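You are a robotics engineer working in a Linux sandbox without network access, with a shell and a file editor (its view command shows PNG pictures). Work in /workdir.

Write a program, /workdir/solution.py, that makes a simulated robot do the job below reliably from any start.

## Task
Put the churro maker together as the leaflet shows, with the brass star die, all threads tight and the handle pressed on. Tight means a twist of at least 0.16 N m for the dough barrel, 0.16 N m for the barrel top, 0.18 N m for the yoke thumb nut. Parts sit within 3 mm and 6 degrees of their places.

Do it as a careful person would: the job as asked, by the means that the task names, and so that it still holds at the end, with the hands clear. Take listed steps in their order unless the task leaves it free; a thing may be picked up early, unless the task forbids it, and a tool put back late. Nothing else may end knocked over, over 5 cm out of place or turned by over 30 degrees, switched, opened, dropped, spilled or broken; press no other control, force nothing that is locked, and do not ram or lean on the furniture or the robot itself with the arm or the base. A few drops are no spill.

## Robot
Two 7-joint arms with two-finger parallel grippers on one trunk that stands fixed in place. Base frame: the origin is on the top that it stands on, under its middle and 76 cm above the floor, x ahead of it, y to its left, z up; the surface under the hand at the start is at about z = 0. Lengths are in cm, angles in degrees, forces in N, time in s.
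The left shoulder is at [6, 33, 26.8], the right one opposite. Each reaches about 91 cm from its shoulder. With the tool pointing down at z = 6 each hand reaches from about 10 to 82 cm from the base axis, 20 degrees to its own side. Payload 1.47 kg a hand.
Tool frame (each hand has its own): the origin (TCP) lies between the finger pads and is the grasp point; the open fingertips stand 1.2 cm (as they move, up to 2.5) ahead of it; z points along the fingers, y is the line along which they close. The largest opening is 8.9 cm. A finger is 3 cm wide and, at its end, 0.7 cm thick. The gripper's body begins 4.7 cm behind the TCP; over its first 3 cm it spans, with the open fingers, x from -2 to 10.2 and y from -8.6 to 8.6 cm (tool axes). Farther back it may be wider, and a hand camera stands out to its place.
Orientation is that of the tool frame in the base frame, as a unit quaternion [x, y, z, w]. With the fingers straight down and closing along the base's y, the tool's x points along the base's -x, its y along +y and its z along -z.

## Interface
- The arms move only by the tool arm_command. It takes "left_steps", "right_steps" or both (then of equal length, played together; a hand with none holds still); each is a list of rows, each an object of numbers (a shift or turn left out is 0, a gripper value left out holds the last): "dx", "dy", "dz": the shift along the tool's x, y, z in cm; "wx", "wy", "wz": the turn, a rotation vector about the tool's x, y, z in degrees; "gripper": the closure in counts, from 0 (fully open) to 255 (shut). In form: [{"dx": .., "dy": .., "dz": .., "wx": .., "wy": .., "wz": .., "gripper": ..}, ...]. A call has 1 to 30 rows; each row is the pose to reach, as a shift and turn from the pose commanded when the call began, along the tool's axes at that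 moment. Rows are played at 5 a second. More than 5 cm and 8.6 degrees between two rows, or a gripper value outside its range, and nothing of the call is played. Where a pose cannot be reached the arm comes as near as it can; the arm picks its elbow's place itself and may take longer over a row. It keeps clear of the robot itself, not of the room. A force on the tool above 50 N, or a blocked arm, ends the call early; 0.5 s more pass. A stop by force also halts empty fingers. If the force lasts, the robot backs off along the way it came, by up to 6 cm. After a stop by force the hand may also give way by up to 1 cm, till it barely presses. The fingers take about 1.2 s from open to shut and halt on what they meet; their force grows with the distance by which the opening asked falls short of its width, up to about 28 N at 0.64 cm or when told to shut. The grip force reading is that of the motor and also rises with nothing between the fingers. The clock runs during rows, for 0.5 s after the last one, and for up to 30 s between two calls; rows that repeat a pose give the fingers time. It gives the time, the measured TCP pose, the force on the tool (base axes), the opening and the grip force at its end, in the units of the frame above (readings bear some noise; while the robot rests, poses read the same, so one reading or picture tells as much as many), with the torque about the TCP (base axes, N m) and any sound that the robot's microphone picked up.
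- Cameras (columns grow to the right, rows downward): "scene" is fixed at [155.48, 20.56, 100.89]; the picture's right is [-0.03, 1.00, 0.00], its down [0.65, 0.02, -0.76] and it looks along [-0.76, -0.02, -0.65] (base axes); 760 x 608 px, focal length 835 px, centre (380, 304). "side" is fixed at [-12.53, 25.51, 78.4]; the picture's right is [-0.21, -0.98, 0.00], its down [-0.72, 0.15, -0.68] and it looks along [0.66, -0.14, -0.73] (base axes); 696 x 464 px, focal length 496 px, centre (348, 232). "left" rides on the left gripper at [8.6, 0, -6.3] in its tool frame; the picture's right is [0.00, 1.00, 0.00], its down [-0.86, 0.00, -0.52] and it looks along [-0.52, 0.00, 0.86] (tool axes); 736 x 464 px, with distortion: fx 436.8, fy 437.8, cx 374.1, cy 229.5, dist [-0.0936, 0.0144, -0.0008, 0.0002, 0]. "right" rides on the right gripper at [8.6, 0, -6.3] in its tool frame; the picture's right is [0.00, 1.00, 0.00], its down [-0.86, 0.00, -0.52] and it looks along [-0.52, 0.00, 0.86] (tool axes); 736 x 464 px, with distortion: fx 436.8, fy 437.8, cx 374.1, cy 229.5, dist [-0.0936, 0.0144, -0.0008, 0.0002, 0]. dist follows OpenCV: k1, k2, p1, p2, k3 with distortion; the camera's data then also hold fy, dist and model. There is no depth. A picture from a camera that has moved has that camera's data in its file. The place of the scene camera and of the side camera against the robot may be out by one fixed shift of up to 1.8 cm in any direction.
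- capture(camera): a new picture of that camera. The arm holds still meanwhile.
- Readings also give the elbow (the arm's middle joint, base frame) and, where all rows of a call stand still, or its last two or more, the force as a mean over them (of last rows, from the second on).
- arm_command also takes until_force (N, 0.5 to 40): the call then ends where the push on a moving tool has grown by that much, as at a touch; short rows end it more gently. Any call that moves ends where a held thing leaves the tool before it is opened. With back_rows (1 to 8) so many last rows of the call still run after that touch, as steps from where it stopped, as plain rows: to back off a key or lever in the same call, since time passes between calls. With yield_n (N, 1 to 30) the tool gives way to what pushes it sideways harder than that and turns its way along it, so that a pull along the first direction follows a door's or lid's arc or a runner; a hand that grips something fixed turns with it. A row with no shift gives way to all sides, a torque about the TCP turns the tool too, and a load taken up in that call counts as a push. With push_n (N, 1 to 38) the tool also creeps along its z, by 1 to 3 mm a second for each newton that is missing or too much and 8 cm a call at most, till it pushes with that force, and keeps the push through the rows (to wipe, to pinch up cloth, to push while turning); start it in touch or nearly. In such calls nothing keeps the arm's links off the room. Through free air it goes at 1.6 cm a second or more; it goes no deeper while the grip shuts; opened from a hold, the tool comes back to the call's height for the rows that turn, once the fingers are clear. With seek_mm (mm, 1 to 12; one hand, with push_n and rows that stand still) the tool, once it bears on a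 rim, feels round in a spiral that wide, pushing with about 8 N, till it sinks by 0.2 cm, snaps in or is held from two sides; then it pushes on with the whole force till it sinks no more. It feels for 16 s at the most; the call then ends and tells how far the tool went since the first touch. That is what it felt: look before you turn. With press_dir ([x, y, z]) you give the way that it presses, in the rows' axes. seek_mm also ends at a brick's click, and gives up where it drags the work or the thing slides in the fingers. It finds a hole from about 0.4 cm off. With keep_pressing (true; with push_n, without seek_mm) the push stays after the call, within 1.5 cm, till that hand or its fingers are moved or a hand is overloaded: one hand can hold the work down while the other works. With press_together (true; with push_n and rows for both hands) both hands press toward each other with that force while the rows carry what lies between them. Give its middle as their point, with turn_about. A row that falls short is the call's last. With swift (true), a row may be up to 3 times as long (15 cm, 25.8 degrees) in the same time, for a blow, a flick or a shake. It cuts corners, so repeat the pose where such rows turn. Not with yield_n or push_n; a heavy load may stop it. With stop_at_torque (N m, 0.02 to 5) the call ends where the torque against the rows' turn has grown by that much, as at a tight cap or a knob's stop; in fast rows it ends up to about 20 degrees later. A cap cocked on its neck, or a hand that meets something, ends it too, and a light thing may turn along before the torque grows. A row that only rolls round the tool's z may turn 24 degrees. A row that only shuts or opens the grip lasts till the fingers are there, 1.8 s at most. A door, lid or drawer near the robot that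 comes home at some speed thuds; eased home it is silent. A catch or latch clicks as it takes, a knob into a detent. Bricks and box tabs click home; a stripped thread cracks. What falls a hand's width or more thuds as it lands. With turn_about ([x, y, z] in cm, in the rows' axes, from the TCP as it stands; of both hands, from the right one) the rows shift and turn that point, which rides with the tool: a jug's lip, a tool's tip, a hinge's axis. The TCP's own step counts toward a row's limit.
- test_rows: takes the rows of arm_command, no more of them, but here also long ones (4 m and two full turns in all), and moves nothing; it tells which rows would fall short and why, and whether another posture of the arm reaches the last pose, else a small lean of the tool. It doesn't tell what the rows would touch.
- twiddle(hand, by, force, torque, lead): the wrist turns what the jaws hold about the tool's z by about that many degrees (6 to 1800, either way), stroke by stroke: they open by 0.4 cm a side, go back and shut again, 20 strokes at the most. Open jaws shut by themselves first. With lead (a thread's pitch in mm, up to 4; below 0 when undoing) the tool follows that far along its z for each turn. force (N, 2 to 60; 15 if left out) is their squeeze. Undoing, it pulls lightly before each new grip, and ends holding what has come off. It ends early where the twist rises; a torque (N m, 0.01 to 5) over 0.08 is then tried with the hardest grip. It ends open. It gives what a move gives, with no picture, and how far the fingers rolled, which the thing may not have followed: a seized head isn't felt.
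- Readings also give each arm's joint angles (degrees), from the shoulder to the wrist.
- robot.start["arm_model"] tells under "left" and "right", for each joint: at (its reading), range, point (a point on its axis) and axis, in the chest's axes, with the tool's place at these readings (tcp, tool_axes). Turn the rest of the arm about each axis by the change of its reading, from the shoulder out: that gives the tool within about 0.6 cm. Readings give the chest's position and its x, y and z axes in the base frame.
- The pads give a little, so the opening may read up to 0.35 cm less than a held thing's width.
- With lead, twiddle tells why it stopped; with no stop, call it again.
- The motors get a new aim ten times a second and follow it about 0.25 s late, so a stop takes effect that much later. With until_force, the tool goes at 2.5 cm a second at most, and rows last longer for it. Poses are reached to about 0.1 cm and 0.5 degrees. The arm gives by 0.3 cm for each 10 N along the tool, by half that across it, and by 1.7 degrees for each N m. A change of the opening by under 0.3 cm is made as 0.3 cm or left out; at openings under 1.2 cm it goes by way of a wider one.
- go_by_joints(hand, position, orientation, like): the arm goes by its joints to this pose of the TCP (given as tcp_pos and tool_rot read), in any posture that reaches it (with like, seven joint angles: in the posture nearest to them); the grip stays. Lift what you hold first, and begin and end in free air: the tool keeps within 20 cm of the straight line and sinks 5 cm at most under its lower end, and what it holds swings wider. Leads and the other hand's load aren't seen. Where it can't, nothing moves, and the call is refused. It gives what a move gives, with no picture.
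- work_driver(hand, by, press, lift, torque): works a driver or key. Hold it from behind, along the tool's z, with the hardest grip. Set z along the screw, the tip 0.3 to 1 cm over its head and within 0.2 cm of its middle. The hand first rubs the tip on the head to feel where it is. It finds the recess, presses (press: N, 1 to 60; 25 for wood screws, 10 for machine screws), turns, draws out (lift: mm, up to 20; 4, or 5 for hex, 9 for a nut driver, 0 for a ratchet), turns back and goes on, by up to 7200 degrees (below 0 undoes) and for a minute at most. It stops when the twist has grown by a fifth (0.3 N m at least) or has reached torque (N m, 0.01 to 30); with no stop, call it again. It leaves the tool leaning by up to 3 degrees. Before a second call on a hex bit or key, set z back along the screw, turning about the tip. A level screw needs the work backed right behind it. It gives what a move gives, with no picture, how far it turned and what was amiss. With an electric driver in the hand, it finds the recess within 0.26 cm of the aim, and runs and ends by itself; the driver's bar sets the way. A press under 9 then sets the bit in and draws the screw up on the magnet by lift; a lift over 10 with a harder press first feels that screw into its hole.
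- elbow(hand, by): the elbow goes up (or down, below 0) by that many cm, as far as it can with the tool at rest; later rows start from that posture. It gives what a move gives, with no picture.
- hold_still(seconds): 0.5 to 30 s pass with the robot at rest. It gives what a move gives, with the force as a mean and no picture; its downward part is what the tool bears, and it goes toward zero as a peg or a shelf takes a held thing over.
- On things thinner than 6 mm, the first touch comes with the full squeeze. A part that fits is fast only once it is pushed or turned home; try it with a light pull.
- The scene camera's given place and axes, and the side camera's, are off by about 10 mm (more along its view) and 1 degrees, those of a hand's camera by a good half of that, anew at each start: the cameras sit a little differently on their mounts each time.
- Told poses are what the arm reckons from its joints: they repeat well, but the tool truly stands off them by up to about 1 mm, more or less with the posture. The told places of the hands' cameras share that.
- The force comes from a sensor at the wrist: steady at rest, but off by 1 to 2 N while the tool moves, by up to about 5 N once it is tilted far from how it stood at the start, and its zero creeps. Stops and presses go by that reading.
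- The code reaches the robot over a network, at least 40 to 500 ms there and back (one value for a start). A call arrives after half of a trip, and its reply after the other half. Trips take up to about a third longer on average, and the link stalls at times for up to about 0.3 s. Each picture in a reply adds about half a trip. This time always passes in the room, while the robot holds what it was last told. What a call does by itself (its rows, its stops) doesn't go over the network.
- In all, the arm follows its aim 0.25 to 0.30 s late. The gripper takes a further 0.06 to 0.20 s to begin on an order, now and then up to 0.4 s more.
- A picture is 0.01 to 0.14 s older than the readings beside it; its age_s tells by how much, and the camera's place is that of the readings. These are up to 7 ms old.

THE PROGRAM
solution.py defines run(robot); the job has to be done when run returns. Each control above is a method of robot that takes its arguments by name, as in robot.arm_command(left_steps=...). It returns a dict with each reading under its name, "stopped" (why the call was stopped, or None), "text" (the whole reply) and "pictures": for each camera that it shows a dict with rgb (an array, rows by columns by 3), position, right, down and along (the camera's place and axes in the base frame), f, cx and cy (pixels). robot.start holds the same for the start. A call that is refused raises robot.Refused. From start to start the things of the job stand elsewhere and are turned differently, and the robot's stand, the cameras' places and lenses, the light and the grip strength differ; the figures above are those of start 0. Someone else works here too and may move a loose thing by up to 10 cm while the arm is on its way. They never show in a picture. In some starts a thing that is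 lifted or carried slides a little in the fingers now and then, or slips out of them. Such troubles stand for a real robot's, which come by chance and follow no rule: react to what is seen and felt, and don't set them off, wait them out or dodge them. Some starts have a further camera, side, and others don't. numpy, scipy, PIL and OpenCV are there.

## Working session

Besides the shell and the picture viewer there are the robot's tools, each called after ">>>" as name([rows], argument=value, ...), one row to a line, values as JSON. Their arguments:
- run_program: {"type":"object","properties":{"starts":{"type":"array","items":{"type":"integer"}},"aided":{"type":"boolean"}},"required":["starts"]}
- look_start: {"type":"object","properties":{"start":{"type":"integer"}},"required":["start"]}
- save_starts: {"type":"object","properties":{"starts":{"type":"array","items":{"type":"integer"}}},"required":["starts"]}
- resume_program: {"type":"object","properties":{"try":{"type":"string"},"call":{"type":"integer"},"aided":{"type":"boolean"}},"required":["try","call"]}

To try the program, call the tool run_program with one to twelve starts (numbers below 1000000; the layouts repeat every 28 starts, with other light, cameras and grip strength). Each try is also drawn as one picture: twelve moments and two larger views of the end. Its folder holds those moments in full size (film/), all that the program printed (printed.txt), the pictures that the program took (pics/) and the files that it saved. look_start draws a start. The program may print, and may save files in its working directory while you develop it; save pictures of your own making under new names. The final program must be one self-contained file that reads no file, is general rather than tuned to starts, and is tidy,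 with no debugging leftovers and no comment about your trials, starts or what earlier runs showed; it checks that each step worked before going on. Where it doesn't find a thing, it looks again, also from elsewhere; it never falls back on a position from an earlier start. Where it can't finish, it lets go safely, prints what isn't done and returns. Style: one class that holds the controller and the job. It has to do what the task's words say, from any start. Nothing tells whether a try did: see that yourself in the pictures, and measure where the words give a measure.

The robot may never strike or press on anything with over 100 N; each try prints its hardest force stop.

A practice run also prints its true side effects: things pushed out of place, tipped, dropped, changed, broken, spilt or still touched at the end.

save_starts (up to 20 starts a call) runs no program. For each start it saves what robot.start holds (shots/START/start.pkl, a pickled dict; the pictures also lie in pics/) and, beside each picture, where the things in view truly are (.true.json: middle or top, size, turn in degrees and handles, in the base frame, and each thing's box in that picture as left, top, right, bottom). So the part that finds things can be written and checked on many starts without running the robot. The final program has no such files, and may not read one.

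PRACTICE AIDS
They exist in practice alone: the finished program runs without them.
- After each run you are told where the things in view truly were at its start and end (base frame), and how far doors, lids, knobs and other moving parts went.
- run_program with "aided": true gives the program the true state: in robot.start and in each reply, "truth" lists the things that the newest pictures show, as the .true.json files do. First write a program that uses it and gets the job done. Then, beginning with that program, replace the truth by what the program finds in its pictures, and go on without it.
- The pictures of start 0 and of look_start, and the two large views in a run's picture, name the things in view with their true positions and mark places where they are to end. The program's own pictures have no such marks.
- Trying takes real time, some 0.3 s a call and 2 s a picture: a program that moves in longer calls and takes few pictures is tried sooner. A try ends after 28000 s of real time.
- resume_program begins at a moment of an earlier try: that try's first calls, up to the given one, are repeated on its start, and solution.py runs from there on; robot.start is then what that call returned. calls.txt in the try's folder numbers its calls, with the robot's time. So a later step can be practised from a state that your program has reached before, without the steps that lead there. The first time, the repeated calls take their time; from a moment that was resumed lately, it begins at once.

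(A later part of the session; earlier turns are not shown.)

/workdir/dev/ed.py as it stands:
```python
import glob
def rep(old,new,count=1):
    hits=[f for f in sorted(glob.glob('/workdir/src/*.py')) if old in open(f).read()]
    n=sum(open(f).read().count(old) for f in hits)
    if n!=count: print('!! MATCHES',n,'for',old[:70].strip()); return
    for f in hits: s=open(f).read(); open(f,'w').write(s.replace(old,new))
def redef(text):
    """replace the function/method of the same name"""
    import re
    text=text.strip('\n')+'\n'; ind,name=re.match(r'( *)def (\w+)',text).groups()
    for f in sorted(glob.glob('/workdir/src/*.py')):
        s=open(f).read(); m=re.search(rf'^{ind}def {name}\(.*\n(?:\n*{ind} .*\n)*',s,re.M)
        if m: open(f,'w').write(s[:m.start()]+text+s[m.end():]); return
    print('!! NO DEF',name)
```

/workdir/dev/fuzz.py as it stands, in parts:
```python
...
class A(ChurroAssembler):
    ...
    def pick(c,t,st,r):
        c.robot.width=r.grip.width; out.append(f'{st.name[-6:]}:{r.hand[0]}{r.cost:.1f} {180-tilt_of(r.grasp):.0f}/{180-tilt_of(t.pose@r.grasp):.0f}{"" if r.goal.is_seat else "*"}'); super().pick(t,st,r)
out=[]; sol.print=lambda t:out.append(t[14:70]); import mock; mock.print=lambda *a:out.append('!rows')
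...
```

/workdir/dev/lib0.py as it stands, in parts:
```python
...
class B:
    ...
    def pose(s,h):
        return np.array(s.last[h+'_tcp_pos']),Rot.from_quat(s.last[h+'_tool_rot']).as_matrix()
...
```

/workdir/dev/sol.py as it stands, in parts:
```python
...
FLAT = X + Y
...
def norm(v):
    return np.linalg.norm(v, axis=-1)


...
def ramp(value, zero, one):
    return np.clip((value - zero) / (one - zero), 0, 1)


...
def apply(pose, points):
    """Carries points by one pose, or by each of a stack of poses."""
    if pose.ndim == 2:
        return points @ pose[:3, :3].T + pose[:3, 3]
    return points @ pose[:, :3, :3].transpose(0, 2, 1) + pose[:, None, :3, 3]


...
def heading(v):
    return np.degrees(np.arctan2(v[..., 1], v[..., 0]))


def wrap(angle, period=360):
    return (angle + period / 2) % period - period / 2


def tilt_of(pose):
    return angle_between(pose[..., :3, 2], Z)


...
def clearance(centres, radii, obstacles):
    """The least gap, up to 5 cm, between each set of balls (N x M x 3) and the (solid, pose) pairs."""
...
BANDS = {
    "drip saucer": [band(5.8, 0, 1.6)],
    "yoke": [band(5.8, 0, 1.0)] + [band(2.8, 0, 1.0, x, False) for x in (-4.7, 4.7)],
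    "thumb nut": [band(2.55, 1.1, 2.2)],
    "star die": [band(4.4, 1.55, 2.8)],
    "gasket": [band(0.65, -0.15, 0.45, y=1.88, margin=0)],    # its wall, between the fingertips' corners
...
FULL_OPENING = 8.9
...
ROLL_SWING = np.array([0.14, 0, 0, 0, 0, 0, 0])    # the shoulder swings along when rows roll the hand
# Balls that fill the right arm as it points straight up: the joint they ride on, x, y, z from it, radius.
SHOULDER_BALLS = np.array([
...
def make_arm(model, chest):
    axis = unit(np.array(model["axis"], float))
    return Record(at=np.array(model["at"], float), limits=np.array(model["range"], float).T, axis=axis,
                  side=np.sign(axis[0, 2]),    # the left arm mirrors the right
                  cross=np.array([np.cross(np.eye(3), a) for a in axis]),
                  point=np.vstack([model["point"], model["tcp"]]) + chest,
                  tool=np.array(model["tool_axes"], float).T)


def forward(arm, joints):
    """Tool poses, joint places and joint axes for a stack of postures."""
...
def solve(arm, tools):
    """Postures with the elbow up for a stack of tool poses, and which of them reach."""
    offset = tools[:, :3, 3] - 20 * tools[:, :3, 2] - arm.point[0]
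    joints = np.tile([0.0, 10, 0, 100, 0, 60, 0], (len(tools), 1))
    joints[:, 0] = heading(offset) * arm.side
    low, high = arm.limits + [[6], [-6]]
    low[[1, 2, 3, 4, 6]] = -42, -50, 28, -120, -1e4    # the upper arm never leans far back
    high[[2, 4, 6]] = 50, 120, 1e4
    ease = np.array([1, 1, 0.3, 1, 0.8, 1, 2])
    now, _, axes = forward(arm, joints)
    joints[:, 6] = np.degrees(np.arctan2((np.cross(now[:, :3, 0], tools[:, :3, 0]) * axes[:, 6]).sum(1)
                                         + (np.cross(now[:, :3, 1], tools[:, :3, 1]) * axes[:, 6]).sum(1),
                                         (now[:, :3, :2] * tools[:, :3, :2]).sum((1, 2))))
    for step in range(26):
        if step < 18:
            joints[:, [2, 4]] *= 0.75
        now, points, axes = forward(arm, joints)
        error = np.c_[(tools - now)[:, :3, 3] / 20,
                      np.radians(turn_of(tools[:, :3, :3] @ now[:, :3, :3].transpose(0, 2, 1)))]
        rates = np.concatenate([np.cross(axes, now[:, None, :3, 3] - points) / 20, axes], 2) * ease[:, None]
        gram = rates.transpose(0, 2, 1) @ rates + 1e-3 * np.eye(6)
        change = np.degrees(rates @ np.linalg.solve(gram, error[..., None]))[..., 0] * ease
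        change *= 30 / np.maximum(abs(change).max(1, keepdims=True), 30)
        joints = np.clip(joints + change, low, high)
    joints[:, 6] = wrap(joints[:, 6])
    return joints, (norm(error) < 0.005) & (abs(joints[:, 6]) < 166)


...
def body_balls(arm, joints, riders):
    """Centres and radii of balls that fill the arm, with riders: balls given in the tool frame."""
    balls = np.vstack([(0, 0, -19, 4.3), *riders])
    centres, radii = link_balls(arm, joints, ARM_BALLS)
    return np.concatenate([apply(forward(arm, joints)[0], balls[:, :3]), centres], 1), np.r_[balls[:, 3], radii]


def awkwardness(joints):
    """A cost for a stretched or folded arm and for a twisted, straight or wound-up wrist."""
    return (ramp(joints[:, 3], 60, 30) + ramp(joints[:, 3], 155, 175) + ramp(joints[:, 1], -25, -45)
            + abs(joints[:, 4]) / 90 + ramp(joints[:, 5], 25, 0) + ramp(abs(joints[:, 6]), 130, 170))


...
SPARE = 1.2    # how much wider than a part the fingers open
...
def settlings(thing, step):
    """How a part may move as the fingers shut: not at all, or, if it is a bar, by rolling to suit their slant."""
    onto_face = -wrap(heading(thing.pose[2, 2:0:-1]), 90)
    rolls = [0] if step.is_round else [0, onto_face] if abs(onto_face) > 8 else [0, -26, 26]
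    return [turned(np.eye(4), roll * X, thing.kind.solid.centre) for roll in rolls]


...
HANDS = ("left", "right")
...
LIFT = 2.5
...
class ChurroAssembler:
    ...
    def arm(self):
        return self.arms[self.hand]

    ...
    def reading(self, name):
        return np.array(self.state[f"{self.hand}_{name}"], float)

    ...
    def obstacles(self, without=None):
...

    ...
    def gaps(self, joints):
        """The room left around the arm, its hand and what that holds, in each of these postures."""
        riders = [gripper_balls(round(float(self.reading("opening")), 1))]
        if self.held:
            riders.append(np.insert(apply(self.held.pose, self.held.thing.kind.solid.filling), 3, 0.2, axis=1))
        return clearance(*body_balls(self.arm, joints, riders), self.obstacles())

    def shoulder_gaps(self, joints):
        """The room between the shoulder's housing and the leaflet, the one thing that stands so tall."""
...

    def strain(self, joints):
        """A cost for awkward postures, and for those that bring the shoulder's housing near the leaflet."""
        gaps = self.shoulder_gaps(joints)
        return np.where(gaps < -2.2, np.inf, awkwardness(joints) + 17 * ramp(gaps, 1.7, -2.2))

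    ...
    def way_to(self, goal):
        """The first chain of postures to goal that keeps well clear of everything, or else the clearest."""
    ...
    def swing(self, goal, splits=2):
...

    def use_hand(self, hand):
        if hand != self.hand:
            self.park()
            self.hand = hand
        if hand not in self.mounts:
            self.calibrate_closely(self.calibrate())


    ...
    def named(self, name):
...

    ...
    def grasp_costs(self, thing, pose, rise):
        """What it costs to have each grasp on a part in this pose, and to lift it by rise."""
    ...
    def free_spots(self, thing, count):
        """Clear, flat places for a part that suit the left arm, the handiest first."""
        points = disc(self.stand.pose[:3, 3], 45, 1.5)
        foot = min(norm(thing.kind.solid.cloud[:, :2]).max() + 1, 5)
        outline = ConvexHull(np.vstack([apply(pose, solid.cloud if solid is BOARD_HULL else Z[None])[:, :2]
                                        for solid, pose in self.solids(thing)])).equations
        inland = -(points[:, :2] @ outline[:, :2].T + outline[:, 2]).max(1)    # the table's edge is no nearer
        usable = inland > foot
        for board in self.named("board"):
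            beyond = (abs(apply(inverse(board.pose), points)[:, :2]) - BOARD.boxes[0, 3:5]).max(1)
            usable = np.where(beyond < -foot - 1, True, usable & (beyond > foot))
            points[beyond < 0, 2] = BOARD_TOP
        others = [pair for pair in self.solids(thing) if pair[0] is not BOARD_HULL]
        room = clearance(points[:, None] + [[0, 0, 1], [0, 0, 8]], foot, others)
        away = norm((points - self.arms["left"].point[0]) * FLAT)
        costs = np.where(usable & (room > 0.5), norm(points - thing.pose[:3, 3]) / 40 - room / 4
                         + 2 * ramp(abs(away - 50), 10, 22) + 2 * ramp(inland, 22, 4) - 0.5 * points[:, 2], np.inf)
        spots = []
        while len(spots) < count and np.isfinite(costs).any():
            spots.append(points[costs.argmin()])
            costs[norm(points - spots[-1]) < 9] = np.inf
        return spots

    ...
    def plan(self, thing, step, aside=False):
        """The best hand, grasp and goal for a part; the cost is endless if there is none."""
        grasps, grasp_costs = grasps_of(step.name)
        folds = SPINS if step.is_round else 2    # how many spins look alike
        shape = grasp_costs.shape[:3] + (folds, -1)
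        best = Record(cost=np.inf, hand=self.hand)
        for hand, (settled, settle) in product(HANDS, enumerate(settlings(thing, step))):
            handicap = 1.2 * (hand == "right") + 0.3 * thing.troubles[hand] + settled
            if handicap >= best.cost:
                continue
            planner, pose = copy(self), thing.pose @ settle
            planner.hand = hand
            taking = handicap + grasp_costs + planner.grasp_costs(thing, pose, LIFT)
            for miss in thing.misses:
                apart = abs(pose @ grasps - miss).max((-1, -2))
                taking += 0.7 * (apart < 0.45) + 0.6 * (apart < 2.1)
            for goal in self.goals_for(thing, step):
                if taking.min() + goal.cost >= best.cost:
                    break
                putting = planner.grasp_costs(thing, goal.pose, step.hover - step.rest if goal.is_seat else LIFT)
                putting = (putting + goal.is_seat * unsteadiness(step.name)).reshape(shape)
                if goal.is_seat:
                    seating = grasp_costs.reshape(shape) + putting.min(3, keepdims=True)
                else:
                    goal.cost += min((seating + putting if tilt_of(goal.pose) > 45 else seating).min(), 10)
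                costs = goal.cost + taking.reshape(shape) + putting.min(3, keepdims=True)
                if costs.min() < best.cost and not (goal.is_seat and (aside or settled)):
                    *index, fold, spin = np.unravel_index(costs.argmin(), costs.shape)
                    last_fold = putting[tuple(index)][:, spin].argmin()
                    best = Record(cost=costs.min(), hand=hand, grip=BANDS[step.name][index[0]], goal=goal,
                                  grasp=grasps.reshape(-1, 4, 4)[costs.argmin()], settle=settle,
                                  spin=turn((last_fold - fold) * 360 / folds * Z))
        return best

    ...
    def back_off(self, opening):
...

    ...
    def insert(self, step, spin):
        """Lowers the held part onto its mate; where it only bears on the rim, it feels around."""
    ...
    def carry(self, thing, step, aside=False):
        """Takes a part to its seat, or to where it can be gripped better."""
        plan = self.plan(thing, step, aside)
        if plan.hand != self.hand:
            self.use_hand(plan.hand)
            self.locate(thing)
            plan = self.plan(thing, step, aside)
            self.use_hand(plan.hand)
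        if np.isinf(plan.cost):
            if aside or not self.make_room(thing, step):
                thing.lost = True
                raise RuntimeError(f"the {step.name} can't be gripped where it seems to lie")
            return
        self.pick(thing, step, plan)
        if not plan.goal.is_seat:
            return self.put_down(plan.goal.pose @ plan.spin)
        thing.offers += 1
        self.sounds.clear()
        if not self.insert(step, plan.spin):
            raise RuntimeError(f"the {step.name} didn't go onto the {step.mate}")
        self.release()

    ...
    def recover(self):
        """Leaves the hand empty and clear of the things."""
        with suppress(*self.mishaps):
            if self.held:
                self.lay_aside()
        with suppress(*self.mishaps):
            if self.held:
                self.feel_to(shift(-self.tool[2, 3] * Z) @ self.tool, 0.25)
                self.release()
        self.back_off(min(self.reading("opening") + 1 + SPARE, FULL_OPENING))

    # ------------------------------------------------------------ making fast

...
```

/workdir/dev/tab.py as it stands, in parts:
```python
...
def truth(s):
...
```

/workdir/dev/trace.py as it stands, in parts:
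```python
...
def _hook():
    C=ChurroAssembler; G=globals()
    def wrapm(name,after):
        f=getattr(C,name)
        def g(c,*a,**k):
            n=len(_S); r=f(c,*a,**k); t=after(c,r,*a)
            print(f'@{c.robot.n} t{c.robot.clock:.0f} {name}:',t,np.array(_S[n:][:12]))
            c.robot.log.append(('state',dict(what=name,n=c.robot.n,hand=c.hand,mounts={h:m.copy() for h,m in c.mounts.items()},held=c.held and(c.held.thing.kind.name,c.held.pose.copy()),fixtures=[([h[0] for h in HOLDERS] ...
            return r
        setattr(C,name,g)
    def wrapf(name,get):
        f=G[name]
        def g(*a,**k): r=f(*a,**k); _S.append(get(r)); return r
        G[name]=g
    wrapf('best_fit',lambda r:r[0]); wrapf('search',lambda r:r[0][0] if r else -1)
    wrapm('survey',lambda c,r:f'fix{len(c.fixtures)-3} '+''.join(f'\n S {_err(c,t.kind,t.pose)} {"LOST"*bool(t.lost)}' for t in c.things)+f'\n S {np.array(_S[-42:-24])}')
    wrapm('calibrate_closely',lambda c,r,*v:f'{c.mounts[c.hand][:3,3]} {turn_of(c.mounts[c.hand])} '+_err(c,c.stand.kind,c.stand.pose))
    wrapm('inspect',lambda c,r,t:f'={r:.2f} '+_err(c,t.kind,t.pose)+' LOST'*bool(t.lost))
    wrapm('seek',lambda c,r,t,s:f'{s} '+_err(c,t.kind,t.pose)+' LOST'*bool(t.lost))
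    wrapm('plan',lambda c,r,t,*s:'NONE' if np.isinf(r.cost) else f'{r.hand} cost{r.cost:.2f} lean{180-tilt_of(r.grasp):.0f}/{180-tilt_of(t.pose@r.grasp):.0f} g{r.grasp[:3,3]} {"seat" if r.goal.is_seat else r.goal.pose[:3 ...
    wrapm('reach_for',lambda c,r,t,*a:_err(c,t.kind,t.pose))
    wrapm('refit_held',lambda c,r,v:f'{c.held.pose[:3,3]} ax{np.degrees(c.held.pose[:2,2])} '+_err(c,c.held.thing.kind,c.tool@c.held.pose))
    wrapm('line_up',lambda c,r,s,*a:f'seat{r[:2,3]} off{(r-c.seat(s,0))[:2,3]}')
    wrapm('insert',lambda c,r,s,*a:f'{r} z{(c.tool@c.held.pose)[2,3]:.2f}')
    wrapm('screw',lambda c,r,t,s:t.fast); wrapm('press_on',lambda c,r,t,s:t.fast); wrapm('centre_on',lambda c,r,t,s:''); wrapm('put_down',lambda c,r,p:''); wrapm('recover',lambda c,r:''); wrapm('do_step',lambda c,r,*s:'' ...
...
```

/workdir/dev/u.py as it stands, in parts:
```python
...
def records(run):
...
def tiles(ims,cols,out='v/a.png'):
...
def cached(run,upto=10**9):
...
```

View /workdir/runs/025_start243/film.png

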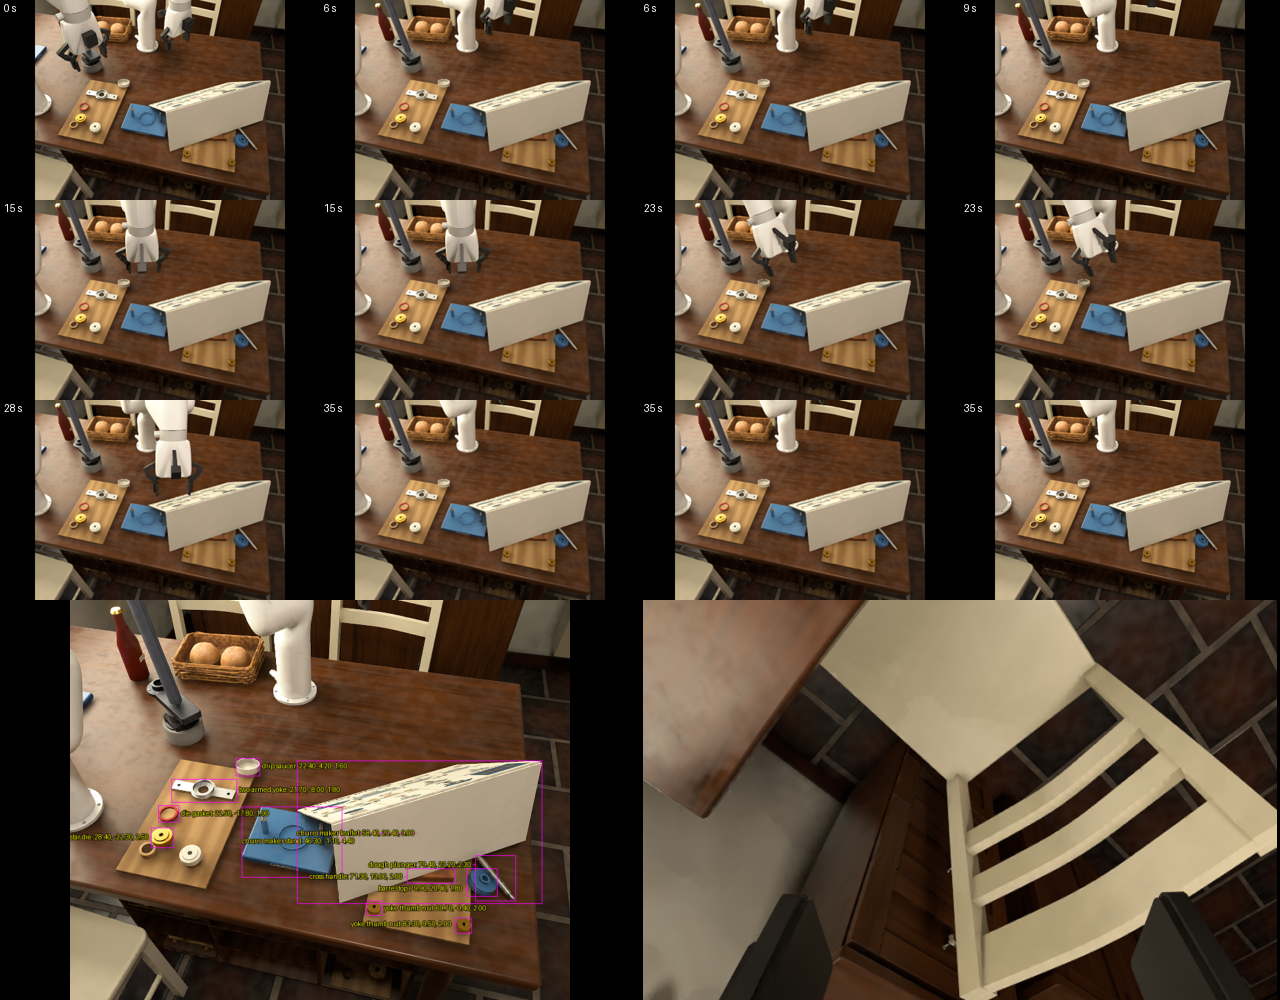

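```bash
cd /workdir; cat dev/lg.sh; dev/lg.sh 025_start240 150 232 | cut -c1-170 | grep -v capture | head -90
```

```text
#!/bin/bash
# lg.sh run from to [c]: compact log between call numbers; c = with calls
awk -v a=$2 -v b=$3 -v c=$4 '{ if (match($0,/^ *[#@][0-9]+/)) {n=substr($1,2)+0}; if (n>=a && n<=b && (c || $1!~/^#/) && $0!~/capture|^ S|^  *0\./) print }' /workdir/runs/$1/log.txt | sed -E 's/ +/ /g; s/\[ /[/g; s/ \]/]/g; s/\(left hand\)|\(right hand\)//; s/ q\[[^]]*\]//; s/ \[\]$//; s/([^0-9])0\./\1./g; s/ t[0-9]+ / /; s/stopped in//' | cut -c1-150 | sed -E "s/ at\[[^]]*\]//; s/ tilt.0 / /; s/ ttilt0//; s/refit_held/held/" | grep -vE "do_step|recover|reach_for|in place" | uniq -f1
@154 inspect: =.77 yoke rel[.08 .04 6.66] [.79 .01 .24 .19 .26 .76 .77]
@154 plan: left cost8.99 lean30/32 g[-.26 . 3.9] [30.91 -5.71 .9]
@161 inspect: =.72 thumb nut [.53 .73 .72 .77 .62 .59]
@161 plan: left cost9.20 lean30/30 g[-.25 .07 3.9] [30.91 -5.71 .9]
Trying again: the fingers met something on the way to the thumb nut.
@167 plan: left cost10.22 lean30/30 g[-.26 -. 3.9] [30.91 -5.71 .9]
@174 inspect: =.79 thumb nut [.63 .8 .79 .8 .61 .56]
@174 plan: left cost10.20 lean30/30 g[-.26 -. 3.9] [30.91 -5.71 .9]
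Trying again: the fingers met something on the way to the thumb nut.
@180 plan: left cost11.42 lean45/45 g[-.83 . 3.75] [50.41 18.29 .]
@187 inspect: =.79 thumb nut [.62 .79 .79 .81 .58 .56]
@187 plan: left cost11.31 lean45/45 g[-.83 . 3.75] [50.41 18.29 .]
Trying again: the fingers met something on the way to the thumb nut.
@193 plan: left cost12.53 lean30/30 g[-.19 .05 3.79] [30.91 -5.71 .9]
@200 inspect: =.61 thumb nut [.43 .64 .61 .64 .58 .52]
@200 plan: left cost12.56 lean30/30 g[-.19 .05 3.79] [30.91 -5.71 .9]
Trying again: the fingers met something on the way to the thumb nut.
@206 plan: left cost13.52 lean30/30 g[-1.16 -. 3.67] [30.91 -5.71 .9]
@213 inspect: =.76 thumb nut [.59 .76 .76 .78 .59 .59]
@213 plan: left cost13.43 lean30/30 g[-1.16 -. 3.67] [30.91 -5.71 .9]
@223 held: [.84 .02 3.92] ax[-28.62 .16] thumb nut tilt.4 [.65]
@227 put_down: [.65]
@227 plan: right cost1.27 lean0/0 g[. . 3.6] seat
```

```bash
cd /workdir; cat dev/u.py | cut -c1-220
```

```text
import os,sys; os.chdir('/workdir'); sys.path.insert(0,'/workdir/dev')
os.environ.setdefault('OMP_NUM_THREADS','1'); os.environ.setdefault('OPENBLAS_NUM_THREADS','1')
import glob
_src=''.join(open(f).read() for f in sorted(glob.glob('src/[a-z]_*.py')))
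if not os.path.exists('dev/sol.py') or open('dev/sol.py').read()!=_src: open('dev/sol.py','w').write(_src)
import sol; from sol import *
import pickle,json,time
from tab import truth; from mont import mont
cv2.setNumThreads(1)
np.set_printoptions(precision=2,suppress=True,linewidth=190)
def start(s): return pickle.load(open(f'shots/{s}/start.pkl','rb'))
def bgr(v): return np.ascontiguousarray((v.image[...,::-1]>>8).astype(np.uint8))
def dots(im,uv,c=(0,255,0),r=14):
    for a in uv: cv2.circle(im,(int(a[0]*16),int(a[1]*16)),r,c,-1,cv2.LINE_AA,4)
    return im
def zoom(v,solid,pose,text='',screens=(),W=400,pad=12):
    uv=trace(solid,pose,v,screens).pixels; al=project(v,apply(pose,solid.cloud)).clip(0,v.size)
    c=(al.min(0)+al.max(0))/2; S=W/2/((al.max(0)-al.min(0)).max()/2+pad)
    im=cv2.warpAffine(bgr(v),np.array([[S,0,W/2-S*c[0]],[0,S,W/2-S*c[1]]]),(W,W),flags=cv2.INTER_CUBIC)
    dots(im,(uv-c)*S+W/2); cv2.putText(im,text,(3,16),0,.55,(0,0,0),3); cv2.putText(im,text,(3,16),0,.55,(0,255,255)); return im
TN={'stand':'churro maker stand','leaflet':'churro maker leaflet','plain die':'plain die','drip saucer':'drip saucer','yoke':'two-armed yoke','thumb nut':'yoke thumb nut','star die':'star die','gasket':'die gasket','barr
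def near_truth(T,name,pose):
    c=apply(pose,KINDS[name].solid.centre); L=[t for t in T if t['name'].endswith(TN[name])]
    if not L: return None,np.full(3,np.nan)
    t=min(L,key=lambda t:norm(c-t['centre'])); return t,c-t['centre']
def records(run):
    L=[]
    for f in sorted(glob.glob(f'runs/{run}/rec*.pkl')): L+=pickle.load(open(f,'rb'))
    return L
def unpack(o): return dict(o,pictures={k:dict(p,rgb=cv2.imdecode(p['rgb'],1)) for k,p in o['pictures'].items()})
def tool_of(o,h):
    T=shift(o[h+'_tcp_pos']); T[:3,:3]=Rotation.from_quat(o[h+'_tool_rot']).as_matrix(); return T
def load(run,mounts=None,only=None):
    mounts={h:np.eye(4) for h in HANDS} if mounts is None else mounts; V=[]; T={}
    for n,(name,k,o) in enumerate(records(run)):
        if isinstance(o,str): continue
        if 'left_tcp_pos' in o: st=o
        for t in o.get('truth') or []: T[(t['name'],tuple(t['centre']))]=t
        if name=='capture' and (only is None or n in only):
            h=k['camera']; p=unpack(o)['pictures'][h]
            v=make_view(p,mounts[h],[(finger_solid(st[h+'_opening']),tool_of(st,h))]) if h in HANDS else make_view(p)
            v.hand=h; v.n=n; v.truth=o.get('truth'); v.state=st; V.append(v)
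    return V,list(T.values()),mounts
def label(im,t): cv2.putText(im,t,(3,22),0,.8,(0,0,0),4); cv2.putText(im,t,(3,22),0,.8,(0,255,0),2); return im
def true_pose(t,name):
    s=KINDS[name].solid
    return shift(np.array(t['centre'])-t['size'][2]/2*Z)@turn(t['yaw']*Z)
def tiles(ims,cols,out='v/a.png'):
    while len(ims)%cols: ims.append(np.zeros_like(ims[0]))
    cv2.imwrite(out,np.vstack([np.hstack(ims[i:i+cols]) for i in range(0,len(ims),cols)]))
def events(run,what=None,upto=10**9,frm=0):
    """(state, views since the previous state) for each traced event; things as Records, solids list"""
    V=[];n=0;E=[]
    for f in sorted(glob.glob(f'runs/{run}/rec*.pkl')):
      for name,k,o in pickle.load(open(f,'rb')):
        if name=='state':
            if (what is None or k['what'] in what) and k['n']>=frm:
                e=Record(**k); e.things=[Record(**dict(t,kind=KINDS[t['kind']])) for t in k['things']]; e.raw=[x for x in V[-8:]]; e.fix=[(HOLDERS[i][0],p) for i,p in k['fixtures']]; e.st=st; E.append(e)
            continue
        n+=k.get('n0',0) if name=='start' else 1
        if n>upto: return E
        if isinstance(o,str): continue
        if 'left_tcp_pos' in o: st={a:b for a,b in o.items() if a!='pictures'}
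        if name=='capture' and k['camera'] in HANDS: V.append((n,k['camera'],o,st))
    return E
def views_of(e,count=3):
    R=[]
    for n,h,o,st in e.raw[-count:]:
        v=make_view(unpack(o)['pictures'][h],e.mounts[h],[(finger_solid(st[h+'_opening']),tool_of(st,h))]); v.n=n; v.truth=o.get('truth'); v.state=st; v.hand=h; R.append(v)
    return R
def screens_of(e,t): return e.fix+[(o.kind.hull,o.pose) for o in e.things if o is not t and not o.lost]
def subject(e):
    V=views_of(e); p=np.mean([(v.fingers[0][1]@shift(11*Z))[:3,3] for v in V],0)
    return min([t for t in e.things if not t.fitted and t.kind.slack is LOOSE],key=lambda t:norm((apply(t.pose,t.kind.solid.centre)-p)[:2])),V
def ev(s,n):
    d=pickle.load(open(f'/tmp/i_{s}_{n}.pkl','rb')); e=Record(**d); e.things=[Record(**dict(t,kind=KINDS[t['kind']])) for t in d['things']]; e.fix=[(HOLDERS[i][0],p) for i,p in d['fixtures']]; return e
def ctl(e,s=0):
    from mock import Mock
    r=Mock(s%28); c=ChurroAssembler(r); c.things=e.things; c.stand=e.things[0]; c.fixtures+=e.fix; c.unseen_height=0.; c.hand=e.hand; c.state=e.st; c.mounts=e.mounts; return c
def last_state(run,upto=10**9):
    S=None
    for f in sorted(glob.glob(f'runs/{run}/rec*.pkl')):
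        for name,k,o in pickle.load(open(f,'rb')):
            if name=='state':
                if k['n']<=upto: S=dict(k,st=st)
            elif not isinstance(o,str) and 'left_tcp_pos' in o: st={a:b for a,b in o.items() if a!='pictures'}
    return S
def cached(run,upto=10**9):
    f=f'/tmp/s_{run}_{upto}.pkl'
    if not os.path.exists(f): pickle.dump(last_state(run,upto),open(f,'wb'))
    d=pickle.load(open(f,'rb')); e=Record(**d); e.things=[Record(**dict(t,kind=KINDS[t['kind']])) for t in d['things']]; e.fix=[(HOLDERS[i][0],p) for i,p in d['fixtures']]
    return ctl(e,int(run.split('start')[1]))
def why(c,t):
    name=t.kind.name; G,C=grasps_of(name); print(name,t.pose[:3,[0,2,3]].T.ravel()); f=lambda:(C+c.grasp_costs(t,t.pose,LIFT)).min()
    for c.hand in HANDS:
        s=f'  {c.hand} {f():.1f}'; al=c.things
        if np.isinf(f()):
            c.things=[t]; s+=f' alone {f():.1f}'
            for o in al*bool(np.isfinite(f())):
                c.things=[x for x in al if x is not o]; v=f(); s+=f' -{o.kind.name} {v:.1f}'*bool(np.isfinite(v))
        c.things=al; print(s)
    c.hand='left'; print('  spots',np.array(c.free_spots(t,3)).round().tolist())
def show(c,name,i=0):
    t=[x for x in c.named(name) if not x.fitted][i]; st=[s for s in STEPS if s.name==name][0]; t0=time.time(); p=c.plan(t,st)
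    print(name,t.pose[:3,3],p.hand,round(p.cost,2),end=' ')
    if np.isfinite(p.cost):
        T=t.pose@p.settle@p.grasp; d=copy(c); d.hand=p.hand; print('lean',round(180-tilt_of(T)),'g',p.grasp[:3,3],'settle',turn_of(p.settle)[0],'goal',p.goal.is_seat,p.goal.pose[:3,3],'sh',d.shoulder_gaps(solve(d.arm,T[N
    print(' cpu',round(time.time()-t0,1),np.array(c.free_spots(t,3)).round().tolist()); return p
```

```bash
cd /workdir; grep -E "^  #(16[1-7]|17[5-9]|189|19[01]|20[2-4]|21[4-9]|63[0-4]|64[4-7]|65[7-9]|67[0-2]|68[3-9]) (arm|go_)" runs/025_start240/log.txt | cut -c1-150; cat > /tmp/a.py <<'E'
import sys; sys.path.insert(0,'/workdir/dev')
from u import *
c=cached('025_start240',160)
for t in c.things: print(t.kind.name,t.pose[:3,3],round(heading(t.pose[:,0])),round(tilt_of(t.pose)))
L=c.named('leaflet')[0]; print(apply(L.pose,np.array([[-21,0,0],[21,0,0],[-21,29.7,0],[21,29.7,0.]])))
n=0; out=[]
for name,k,o in records('025_start240'):
    if name in('state','start'): continue
    n+=1
    if not isinstance(o,str) and 'left_joint angles' in o:
        c.hand='left'; g=c.shoulder_gaps(np.array([o['left_joint angles']]))[0]
        if g<0.5: out.append(f'{n}:{g:.1f}')
print(*out)
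E
python3 /tmp/a.py; ls runs/025_start240/film
```

```text
  #162 go_ l t269 p[78.8,12.78,8.75] q[16,48,0,81,-1,20,2] F[-0.5,-0.1,-0.2] Tz0.02 w8.88/0.0 
  #164 arm l t270 p[79.19,12.7,7.91] q[15,50,0,80,-1,20,2] F[-0.2,0.0,-0.2] Tz0.0 w3.75/0.1 
  #165 arm l t273 p[81.49,12.23,5.12] q[15,58,0,71,-1,21,2] F[-0.2,0.0,-0.2] Tz0.01 w3.75/0.1 stopped in row 13 (left hand): t
  #166 arm l t275 p[81.6,12.22,5.42] q[15,58,0,71,-1,21,2] F[-0.2,0.0,-0.1] Tz0.0 w5.97/0.1 
  #167 arm l t276 p[78.62,12.86,8.43] q[16,48,0,82,-1,20,2] F[0.0,-0.2,-0.2] Tz0.02 w5.97/0.1 
  #175 go_ l t294 p[78.61,12.14,8.78] q[19,49,-2,79,-18,24,-148] F[-0.2,-0.2,-0.1] Tz0.02 w8.88/0.1 
  #177 arm l t296 p[79.17,12.04,8.02] q[18,51,-2,77,-17,24,-148] F[-0.4,-0.2,-0.1] Tz0.02 w3.75/0.1 
  #178 arm l t299 p[81.41,11.93,5.38] q[18,58,-2,68,-18,24,-149] F[-0.4,-0.3,-0.6] Tz0.03 w3.75/0.1 stopped in row 14 (left hand): t
  #179 arm l t300 p[81.52,11.92,5.74] q[18,58,-2,68,-18,24,-149] F[-0.2,-0.3,-0.3] Tz0.02 w5.97/0.0 
  #190 arm l t321 p[77.62,12.09,7.04] q[36,51,-26,93,-22,-3,50] F[0.0,-0.5,-0.1] Tz0.06 w3.75/0.0 
  #191 arm l t324 p[80.84,11.83,4.14] q[31,59,-22,82,-21,-1,47] F[0.1,-0.3,0.1] Tz0.04 w3.75/0.1 
  #203 arm l t347 p[79.28,12.72,7.77] q[16,50,0,80,-1,20,1] F[0.0,-0.2,0.0] Tz0.03 w3.75/0.1 
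  #204 arm l t350 p[81.52,12.12,4.38] q[16,59,0,70,-1,21,1] F[0.0,-0.2,0.2] Tz0.01 w3.75/0.2 
  #214 go_ l t371 p[77.76,12.03,8.57] q[20,48,-3,82,-18,23,-147] F[-0.4,-0.2,-0.2] Tz0.03 w8.88/0.1 
  #216 arm l t373 p[78.1,12.05,7.78] q[19,49,-3,82,-18,21,-147] F[0.0,0.0,0.0] Tz0.0 w3.81/0.1 
  #217 arm l t376 p[80.39,12.1,3.96] q[18,58,-2,72,-18,22,-148] F[0.1,-0.1,-0.2] Tz0.02 w3.81/0.1 
  #218 arm l t377 p[80.38,11.98,4.03] q[18,58,-2,71,-18,23,-148] F[0.0,0.0,0.4] Tz0.02 w2.57/27.5 
  #219 arm l t379 p[80.35,12.15,6.32] q[18,55,-2,72,-18,25,-148] F[0.0,-0.2,-0.5] Tz0.01 w2.57/27.4 
  #630 go_ l t1102 p[80.89,29.65,9.05] q[4,49,-1,78,-17,29,-112] F[0.5,-0.2,-0.1] Tz0.04 w8.88/0.0 
  #632 arm l t1104 p[81.3,29.84,8.31] q[5,50,-1,76,-17,29,-112] F[0.5,-0.1,0.1] Tz0.04 w2.4/0.0 
  #633 arm l t1108 p[83.8,30.41,3.78] q[3,61,0,65,-17,29,-113] F[0.6,0.2,0.0] Tz0.02 w2.4/0.0 
  #634 arm l t1109 p[83.81,30.44,3.67] q[4,61,-1,66,-17,28,-113] F[0.6,0.2,0.1] Tz0.02 w4.59/0.0 
  #645 arm l t1147 p[81.32,29.75,8.09] q[6,50,-2,76,-14,29,66] F[0.6,-0.1,0.1] Tz0.04 w2.4/0.0 
  #646 arm l t1151 p[83.62,30.39,3.61] q[4,61,-2,65,-13,30,64] F[0.5,0.0,0.1] Tz0.03 w2.4/0.0 
  #647 arm l t1152 p[83.66,30.38,3.6] q[4,61,-2,65,-13,29,64] F[0.6,-0.2,0.0] Tz0.04 w4.59/0.0 
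  #658 arm l t1185 p[81.96,30.56,8.31] q[3,52,0,74,-15,30,-115] F[0.6,-0.1,-0.3] Tz0.04 w2.35/0.1 
  #659 arm l t1189 p[84.37,31.13,3.83] q[2,62,0,62,-15,30,-116] F[0.6,-0.2,-0.1] Tz0.05 w2.35/0.1 
  #671 arm l t1223 p[81.84,30.32,8.35] q[6,51,-3,74,-13,30,64] F[0.6,-0.3,-0.4] Tz0.05 w2.4/0.0 
  #672 arm l t1227 p[84.36,31.0,3.7] q[4,62,-3,63,-12,30,63] F[0.8,0.1,-0.1] Tz0.02 w2.4/0.0 
  #684 arm l t1262 p[81.4,29.82,7.99] q[5,51,-2,76,-15,29,-114] F[0.5,-0.1,-0.5] Tz0.03 w2.43/0.1 
  #685 arm l t1266 p[83.6,30.43,3.43] q[4,61,-2,66,-15,28,-114] F[0.9,-0.4,1.1] Tz0.02 w2.4/0.1 
  #686 arm l t1268 p[83.57,30.51,3.39] q[4,61,-2,66,-15,28,-114] F[0.3,1.0,1.2] Tz0.05 w1.19/25.5 
  #687 arm l t1269 p[83.57,30.49,5.77] q[4,58,-1,66,-15,31,-115] F[0.6,-0.1,-1.8] Tz0.02 w1.19/25.5 
  #688 go_ l t1271 p[83.54,30.41,15.73] q[3,50,1,64,-14,41,-118] F[0.3,-0.1,-1.8] Tz0.03 w1.19/24.9 
  #689 go_ l t1276 p[49.29,20.15,15.84] q[5,11,-2,117,29,70,49] F[0.7,1.0,-1.8] Tz-0.01 w1.19/25.1 
stand [54.91  0.29  0.  ] 58 0
leaflet [38.57 27.36  0.6 ] 46 60
board [67.82 23.36 -0.03] 48 0
board [ 32.12 -14.59  -0.  ] 48 0
gasket [ 30.18 -19.53   1.77] 0 0
barrel top [74.06 12.64  0.94] 0 0
drip saucer [54.94  0.34  1.8 ] 58 0
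star die [ 35.62 -23.56   1.09] 0 1
plain die [ 44.28 -18.91   1.07] 0 1
handle [67.91 18.61  1.09] 71 1
thumb nut [81.66 12.13  0.06] 0 2
thumb nut [71.36 42.15 -0.08] 0 6
plunger [81.41 27.59  2.11] -132 94
yoke [54.92  0.38  6.6 ] -123 0
barrel [53.77 33.4   3.96] 128 94
[[23.99 12.25  0.56]
 [53.15 42.48  0.64]
 [13.26 22.53 26.28]
 [42.42 52.76 26.36]]
165:-0.8 166:-0.7 177:0.5 178:-0.8 179:-0.7 191:-0.3 192:-0.2 204:-0.9 205:-0.9 217:-0.7 218:-0.7 219:-0.3 273:-0.3 274:-0.5 275:-0.5 278:-0.5 279:-0.5 282:-0.5 283:-0.5 287:-0.2 288:-0.5 289:-0.5 292:-0.4 293:-0.4 296:-0.5 297:-0.5 319:0.4 321:0.3 323:0.4 325:0.3 326:-0.2 327:-0.2 328:-0.0 329:0.2 379:-0.1 380:-0.3 381:-0.3 384:-0.3 385:-0.3 388:-0.3 389:-0.3 392:-0.4 393:-0.4 397:-0.1 398:-0.3 399:-0.3 402:-0.3 403:-0.3 406:-0.3 407:-0.3 412:0.3 413:0.2 414:0.2 415:0.2 416:0.2 417:0.2 418:0.1 419:0.1 420:0.1 421:0.1 422:0.1 423:0.0 424:0.0 425:0.0 426:-0.0 427:-0.0 428:-0.0 429:0.2 430:0.2 592:0.4 593:0.2 594:0.2 597:0.2 598:0.2 602:0.5 603:0.3 604:0.3 630:-0.3 632:-0.4 633:-1.3 634:-1.3 635:-0.3 636:-0.3 643:-0.2 645:-0.3 646:-1.3 647:-1.3 648:-0.2 649:-0.2 656:-0.4 658:-0.6 659:-1.5 660:-1.4 661:-0.5 662:-0.5 669:-0.3 671:-0.4 672:-1.5 673:-1.5 674:-0.3 675:-0.3 682:-0.2 684:-0.4 685:-1.2 686:-1.2 687:-1.0 688:-0.4 761:0.3 762:0.3 792:0.4 793:0.4 796:0.3 797:0.3 802:0.4 803:0.4
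00_0s.png
01_53s.png
02_104s.png
03_167s.png
04_259s.png
05_408s.png
06_560s.png
07_770s.png
08_954s.png
09_1184s.png
10_1388s.png
11_1655s.png
```

```bash
cd /workdir; cat > /tmp/a.py <<'E'
import sys; sys.path.insert(0,'/workdir/dev')
from u import *
n=0
for name,k,o in records('025_start240'):
    if name in('state','start'): continue
    n+=1
    if n in(165,191,633): print(n,o['stopped'],'|',o['text'][:500],k['left_steps'][-1])
ims=[cv2.imread(f'runs/025_start240/film/{f}.png') for f in('00_0s','05_408s','08_954s','09_1184s')]
print(ims[0].shape)
tiles([cv2.resize(i,None,fx=.85,fy=.85) for i in ims],2)
E
python3 /tmp/a.py
```

```text
165 stopped in row 13 (left hand): the arm was blocked (upper arm on something outside); the commanded pose is now the measured one | clock: 273.4
left_tcp_pos: [81.49, 12.23, 5.12]
left_tool_rot: [0.957, -0.124, 0.262, 0.034]
left_contact_force: [-0.2, 0.0, -0.2]
left_torque: [0.0, -0.04, 0.01]
left_opening: 3.75
left_finger_force: 0.1
left_joint angles: [15.3, 58.1, 0.2, 70.6, -1.2, 20.7, 1.5]
left_elbow: [32.68, 25.69, 37.89]
right_tcp_pos: [20.97, -58.98, 39.98]
right_tool_rot: [0.844, -0.537, 0.0, 0.002]
right_contact_force: [0.1, 0.0, 0.0]
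right_torque: [0.01, 0.01, -0.01]
right_opening: 4.05
right_finger_force: 0.0
righ {'dx': 0.01302574800747891, 'dy': -0.037175954980646964, 'dz': 4.509580493118648, 'wx': 0.07555106054609839, 'wy': 0.0690356510834586, 'wz': 0.0002096423983458733}
191 None | clock: 324.3
left_tcp_pos: [80.84, 11.83, 4.14]
left_tool_rot: [0.923, -0.001, 0.384, 0.0]
left_contact_force: [0.1, -0.3, 0.1]
left_torque: [0.04, 0.0, 0.04]
left_opening: 3.75
left_finger_force: 0.1
left_joint angles: [30.8, 59.4, -21.9, 81.5, -20.9, -1.1, 47.4]
left_elbow: [30.78, 20.5, 37.51]
right_tcp_pos: [20.97, -58.97, 39.98]
right_tool_rot: [0.844, -0.537, 0.0, 0.002]
right_contact_force: [0.4, 0.1, 0.0]
right_torque: [0.0, 0.05, -0.01]
right_opening: 4.05
right_finger_force: 0.1
right_ {'dx': 0.05519333698542539, 'dy': 0.08324066629994142, 'dz': 4.464197120117248, 'wx': -0.3734384923137068, 'wy': -0.028539871930923947, 'wz': 0.17256123699981926}
633 None | clock: 1108.0
left_tcp_pos: [83.8, 30.41, 3.78]
left_tool_rot: [-0.416, 0.878, -0.04, 0.233]
left_contact_force: [0.6, 0.2, 0.0]
left_torque: [-0.01, 0.06, 0.02]
left_opening: 2.4
left_finger_force: 0.0
left_joint angles: [3.4, 60.7, -0.5, 65.3, -16.9, 29.0, -113.0]
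left_elbow: [34.09, 31.41, 36.58]
right_tcp_pos: [20.95, -58.97, 39.91]
right_tool_rot: [0.887, 0.462, 0.001, 0.0]
right_contact_force: [-0.2, -0.2, 0.3]
right_torque: [0.03, -0.03, 0.01]
right_opening: 8.83
right_finger_force: 0.0
r {'dx': 0.09327124661756159, 'dy': -0.05899646146179549, 'dz': 5.513786027834314, 'wx': 0.36355327862890385, 'wy': 0.23473830719732894, 'wz': -0.056132928054559}
(400, 640, 3)
```

View /workdir/v/a.png

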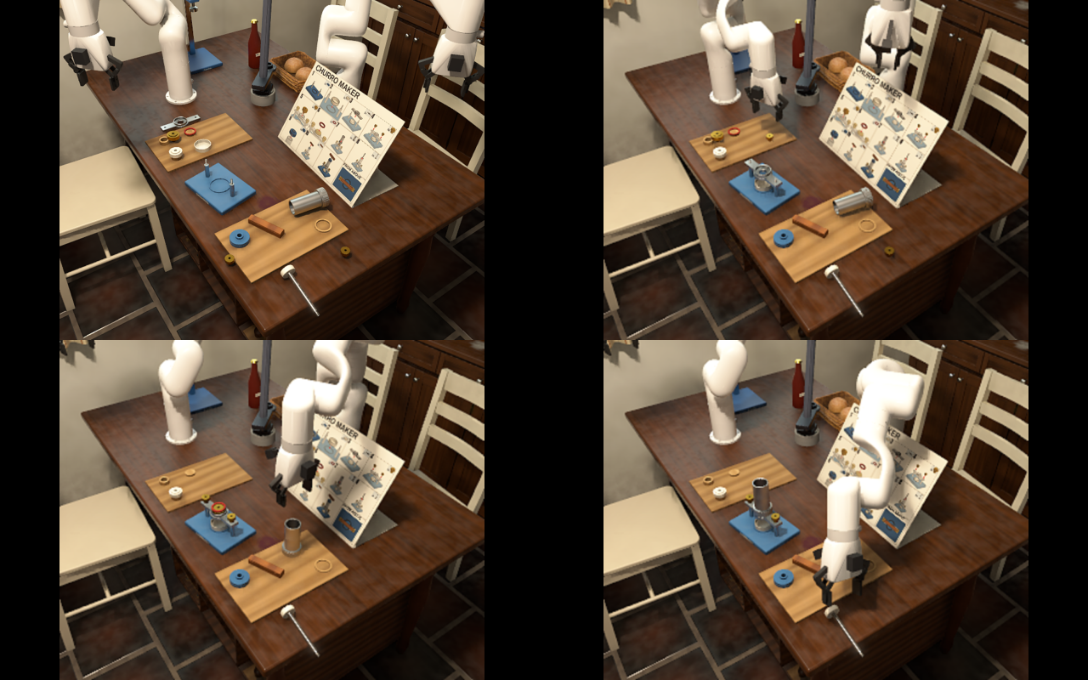

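```bash
cd /workdir; cat > /tmp/a.py <<'E'
import sys; sys.path.insert(0,'/workdir/dev')
from u import *
c=cached('025_start240',160)
for h in HANDS: print(h,c.arms[h].limits)
import glob
for d in sorted(glob.glob('runs/02[345]*')):
    run=d[5:]
    try: c=cached(run,70)
    except Exception as e: continue
    if not c.named('leaflet'): print(run,'no leaflet'); continue
    import re
    res={}
    for h in HANDS:
        Q=np.array([eval(m) for m in re.findall(rf' {h[0]} t\d+ p\S+ q(\[[^]]*\])',open(d+'/log.txt').read())],float); c.hand=h
        g=c.shoulder_gaps(Q); res[h]=(round(g.min(),1),int((g<0.3).sum()))
    if min(res['left'][0],res['right'][0])<3: print(run,int(run.split('start')[1])%28,res)
E
python3 /tmp/a.py | sed 's/np.float64//g'
```

```text
left [[-175. -116. -175.   -3. -175.  -95. -175.]
 [ 175.  118.  175.  181.  175.  178.  175.]]
right [[-175. -116. -175.   -3. -175.  -95. -175.]
 [ 175.  118.  175.  181.  175.  178.  175.]]
023_start171 3 {'left': ((2.9), 0), 'right': ((5.0), 0)}
023_start184 16 {'left': ((-1.7), 76), 'right': ((5.0), 0)}
023_start194 26 {'left': ((0.7), 0), 'right': ((5.0), 0)}
024_start180 12 {'left': ((2.1), 0), 'right': ((5.0), 0)}
025_start224 0 {'left': ((1.5), 0), 'right': ((5.0), 0)}
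025_start240 16 {'left': ((-1.5), 105), 'right': ((5.0), 0)}
025_start246 22 {'left': ((0.5), 0), 'right': ((5.0), 0)}
025_start249 25 {'left': ((-0.0), 1), 'right': ((5.0), 0)}
```

```bash
cd /workdir && cp -r src dev/src_025 && python3 - <<'E'
import sys; sys.path.insert(0,'/workdir/dev')
from ed import *
rep('''# Balls that fill the right arm as''','''FLIP = np.array([180, 0, -180, 0, 0, 0, 0])    # takes the shoulder's housing to the arm's outer side
# Balls that fill the right arm as''')
rep("side=np.sign(axis[0, 2]),    # the left","flipped=False, side=np.sign(axis[0, 2]),    # the left")
rep('''    now, _, axes = forward(arm, joints)
    joints[:, 6] = np.degrees(''','''    if arm.flipped:    # the elbow then leans outward, which keeps the first and third joints off their stops
        joints[:, 0], ease[[0, 2]] = np.minimum(joints[:, 0], 0) - 14, (0, 1)
    now, _, axes = forward(arm, joints)
    joints[:, 6] = np.degrees(''')
rep('''    joints[:, 6] = wrap(joints[:, 6])
    return joints, (''','''    joints[:, 6] = wrap(joints[:, 6])
    joints[:, 1] *= -1 if arm.flipped else 1
    return joints + arm.flipped * FLIP, (''')
rep('''        return clearance(*body_balls(self.arm, joints, riders), self.obstacles())
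''','''        gaps = clearance(*body_balls(self.arm, joints, riders), self.obstacles())
        return np.minimum(gaps, self.shoulder_gaps(joints) + 1)
''')
rep("np.where(gaps < -2.2, np.inf, awkwardness(joints) + 17 * ramp(gaps, 1.7, -2.2))","np.where(gaps < 0.5, np.inf, awkwardness(joints) + 5 * ramp(gaps, 1.7, 0.5))")
rep('''    def use_hand(self, hand):''','''    def flip(self, flipped):
        """Turns the shoulder's housing to the outer or inner side, behind the upper arm as that stands upright."""
        if flipped != self.arm.flipped:
            uprights = np.array([[-14, 0, 14, bend, 0, bend, self.reading("joint angles")[6]] for bend in (90, 120)])
            upright = uprights[self.gaps(uprights + FLIP).argmax()]
            for posture in self.way_to(upright + self.arm.flipped * FLIP) + [upright + flipped * FLIP]:
                self.swing(posture)
            self.arm.flipped = flipped

    def use_hand(self, hand):''')
rep('''that suit the left arm, the handiest first''','''that suit the arms in use, the handiest first''')
rep('''        away = norm((points - self.arms["left"].point[0]) * FLAT)
''','''        stretch = np.max([abs(norm((points - self.arms[hand].point[0]) * FLAT) - 50) for hand in self.mounts], 0)
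''')
rep("2 * ramp(abs(away - 50), 10, 22)","2 * ramp(stretch, 10, 22)")
rep('''        for hand, (settled, settle) in product(HANDS, enumerate(settlings(thing, step))):
            handicap = 1.2 * (hand == "right") + 0.3 * thing.troubles[hand] + settled
''','''        for flipped, hand, (settled, settle) in product((False, True), HANDS, enumerate(settlings(thing, step))):
            handicap = 1.2 * (hand == "right") + 0.3 * thing.troubles[hand] + settled + 3 * flipped
''')
rep('''            taking = handicap + grasp_costs + planner.grasp_costs(thing, pose, LIFT)
''','''            planner.arm.flipped = flipped
            taking = handicap + grasp_costs + planner.grasp_costs(thing, pose, LIFT)
            planner.arm.flipped = False
''')
rep('''grip=BANDS[step.name][index[0]], goal=goal,
                                  grasp=grasps.reshape(-1, 4, 4)[costs.argmin()], settle=settle,''','''flipped=flipped, grip=BANDS[step.name][index[0]],
                                  grasp=grasps.reshape(-1, 4, 4)[costs.argmin()], settle=settle, goal=goal,''')
rep('''        self.pick(thing, step, plan)
''','''        self.flip(plan.flipped)
        self.pick(thing, step, plan)
        self.flip(False)
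''')
rep('''        self.back_off(min(self.reading("opening") + 1 + SPARE, FULL_OPENING))
''','''        self.back_off(min(self.reading("opening") + 1 + SPARE, FULL_OPENING))
        self.flip(False)
''')
E
sed -i 's/{r.hand\[0\]}{r.cost:.1f}/{r.hand[0]}{"F"*r.flipped}{r.cost:.1f}/' dev/m.py dev/fuzz.py; sed -i 's/{r.hand} cost/{r.hand}{" FLIP"*r.flipped} cost/' dev/trace.py; tail -8 dev/m.py; (timeout 560 python3 dev/m.py 50 40 > v/f1.txt 2>&1 &) ; timeout 560 python3 dev/m.py 44 2>&1 | cut -c1-900;  cut -c1-500 v/f1.txt
```

```text
        c.robot.width=r.grip.width; out.append(f'{st.name[-6:]}:{r.hand[0]}{"F"*r.flipped}{r.cost:.1f} {180-tilt_of(r.grasp):.0f}/{180-tilt_of(t.pose@r.grasp):.0f}{"" if r.goal.is_seat else "*"}'); super().pick(t,st,r)
sol.print=lambda t:'in place' in t or out.append(t[:90])
for s in L:
    out=[]; r=M2(s%28); r.width=0; c=A(r); c.unseen_height=0.; c.mounts['left']=np.eye(4); t0=time.time()
    for n,p in L[s][0]: c.add_thing(n,p)
    c.stand=c.things[0]; c.fixtures=L[s][1]
    for c.hand in HANDS[::-1]: c.park()
    c.run(); print(s,f'sim{r.clock:.0f} cpu{time.time()-t0:.0f}',' | '.join(out[:18]))
44 sim272 cpu47 saucer:l0.2 0/0 | yoke:r5.1 15/15* | yoke:l0.2 0/0 | Trying again: the thumb nut can't be gripped where it seems to lie. | Trying again: the thumb nut can't be gripped where it seems to lie. | Trying again: the thumb nut can't be gripped where it seems to lie. | Trying again: the thumb nut can't be gripped where it seems to lie. | Trying again: the thumb nut can't be gripped where it seems to lie. | Trying again: the thumb nut can't be gripped where it seems to lie. | Trying again: the thumb nut can't be gripped where it seems to lie. | Trying again: the thumb nut can't be gripped where it seems to lie. | Trying again: the thumb nut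 can't be gripped where it seems to lie. | Trying again: the thumb nut can't be gripped where it seems to lie. | Trying again: the thumb nut can't be gripped where it seems to lie. | Trying again: the thumb nut can't be gripped where it seems t
```

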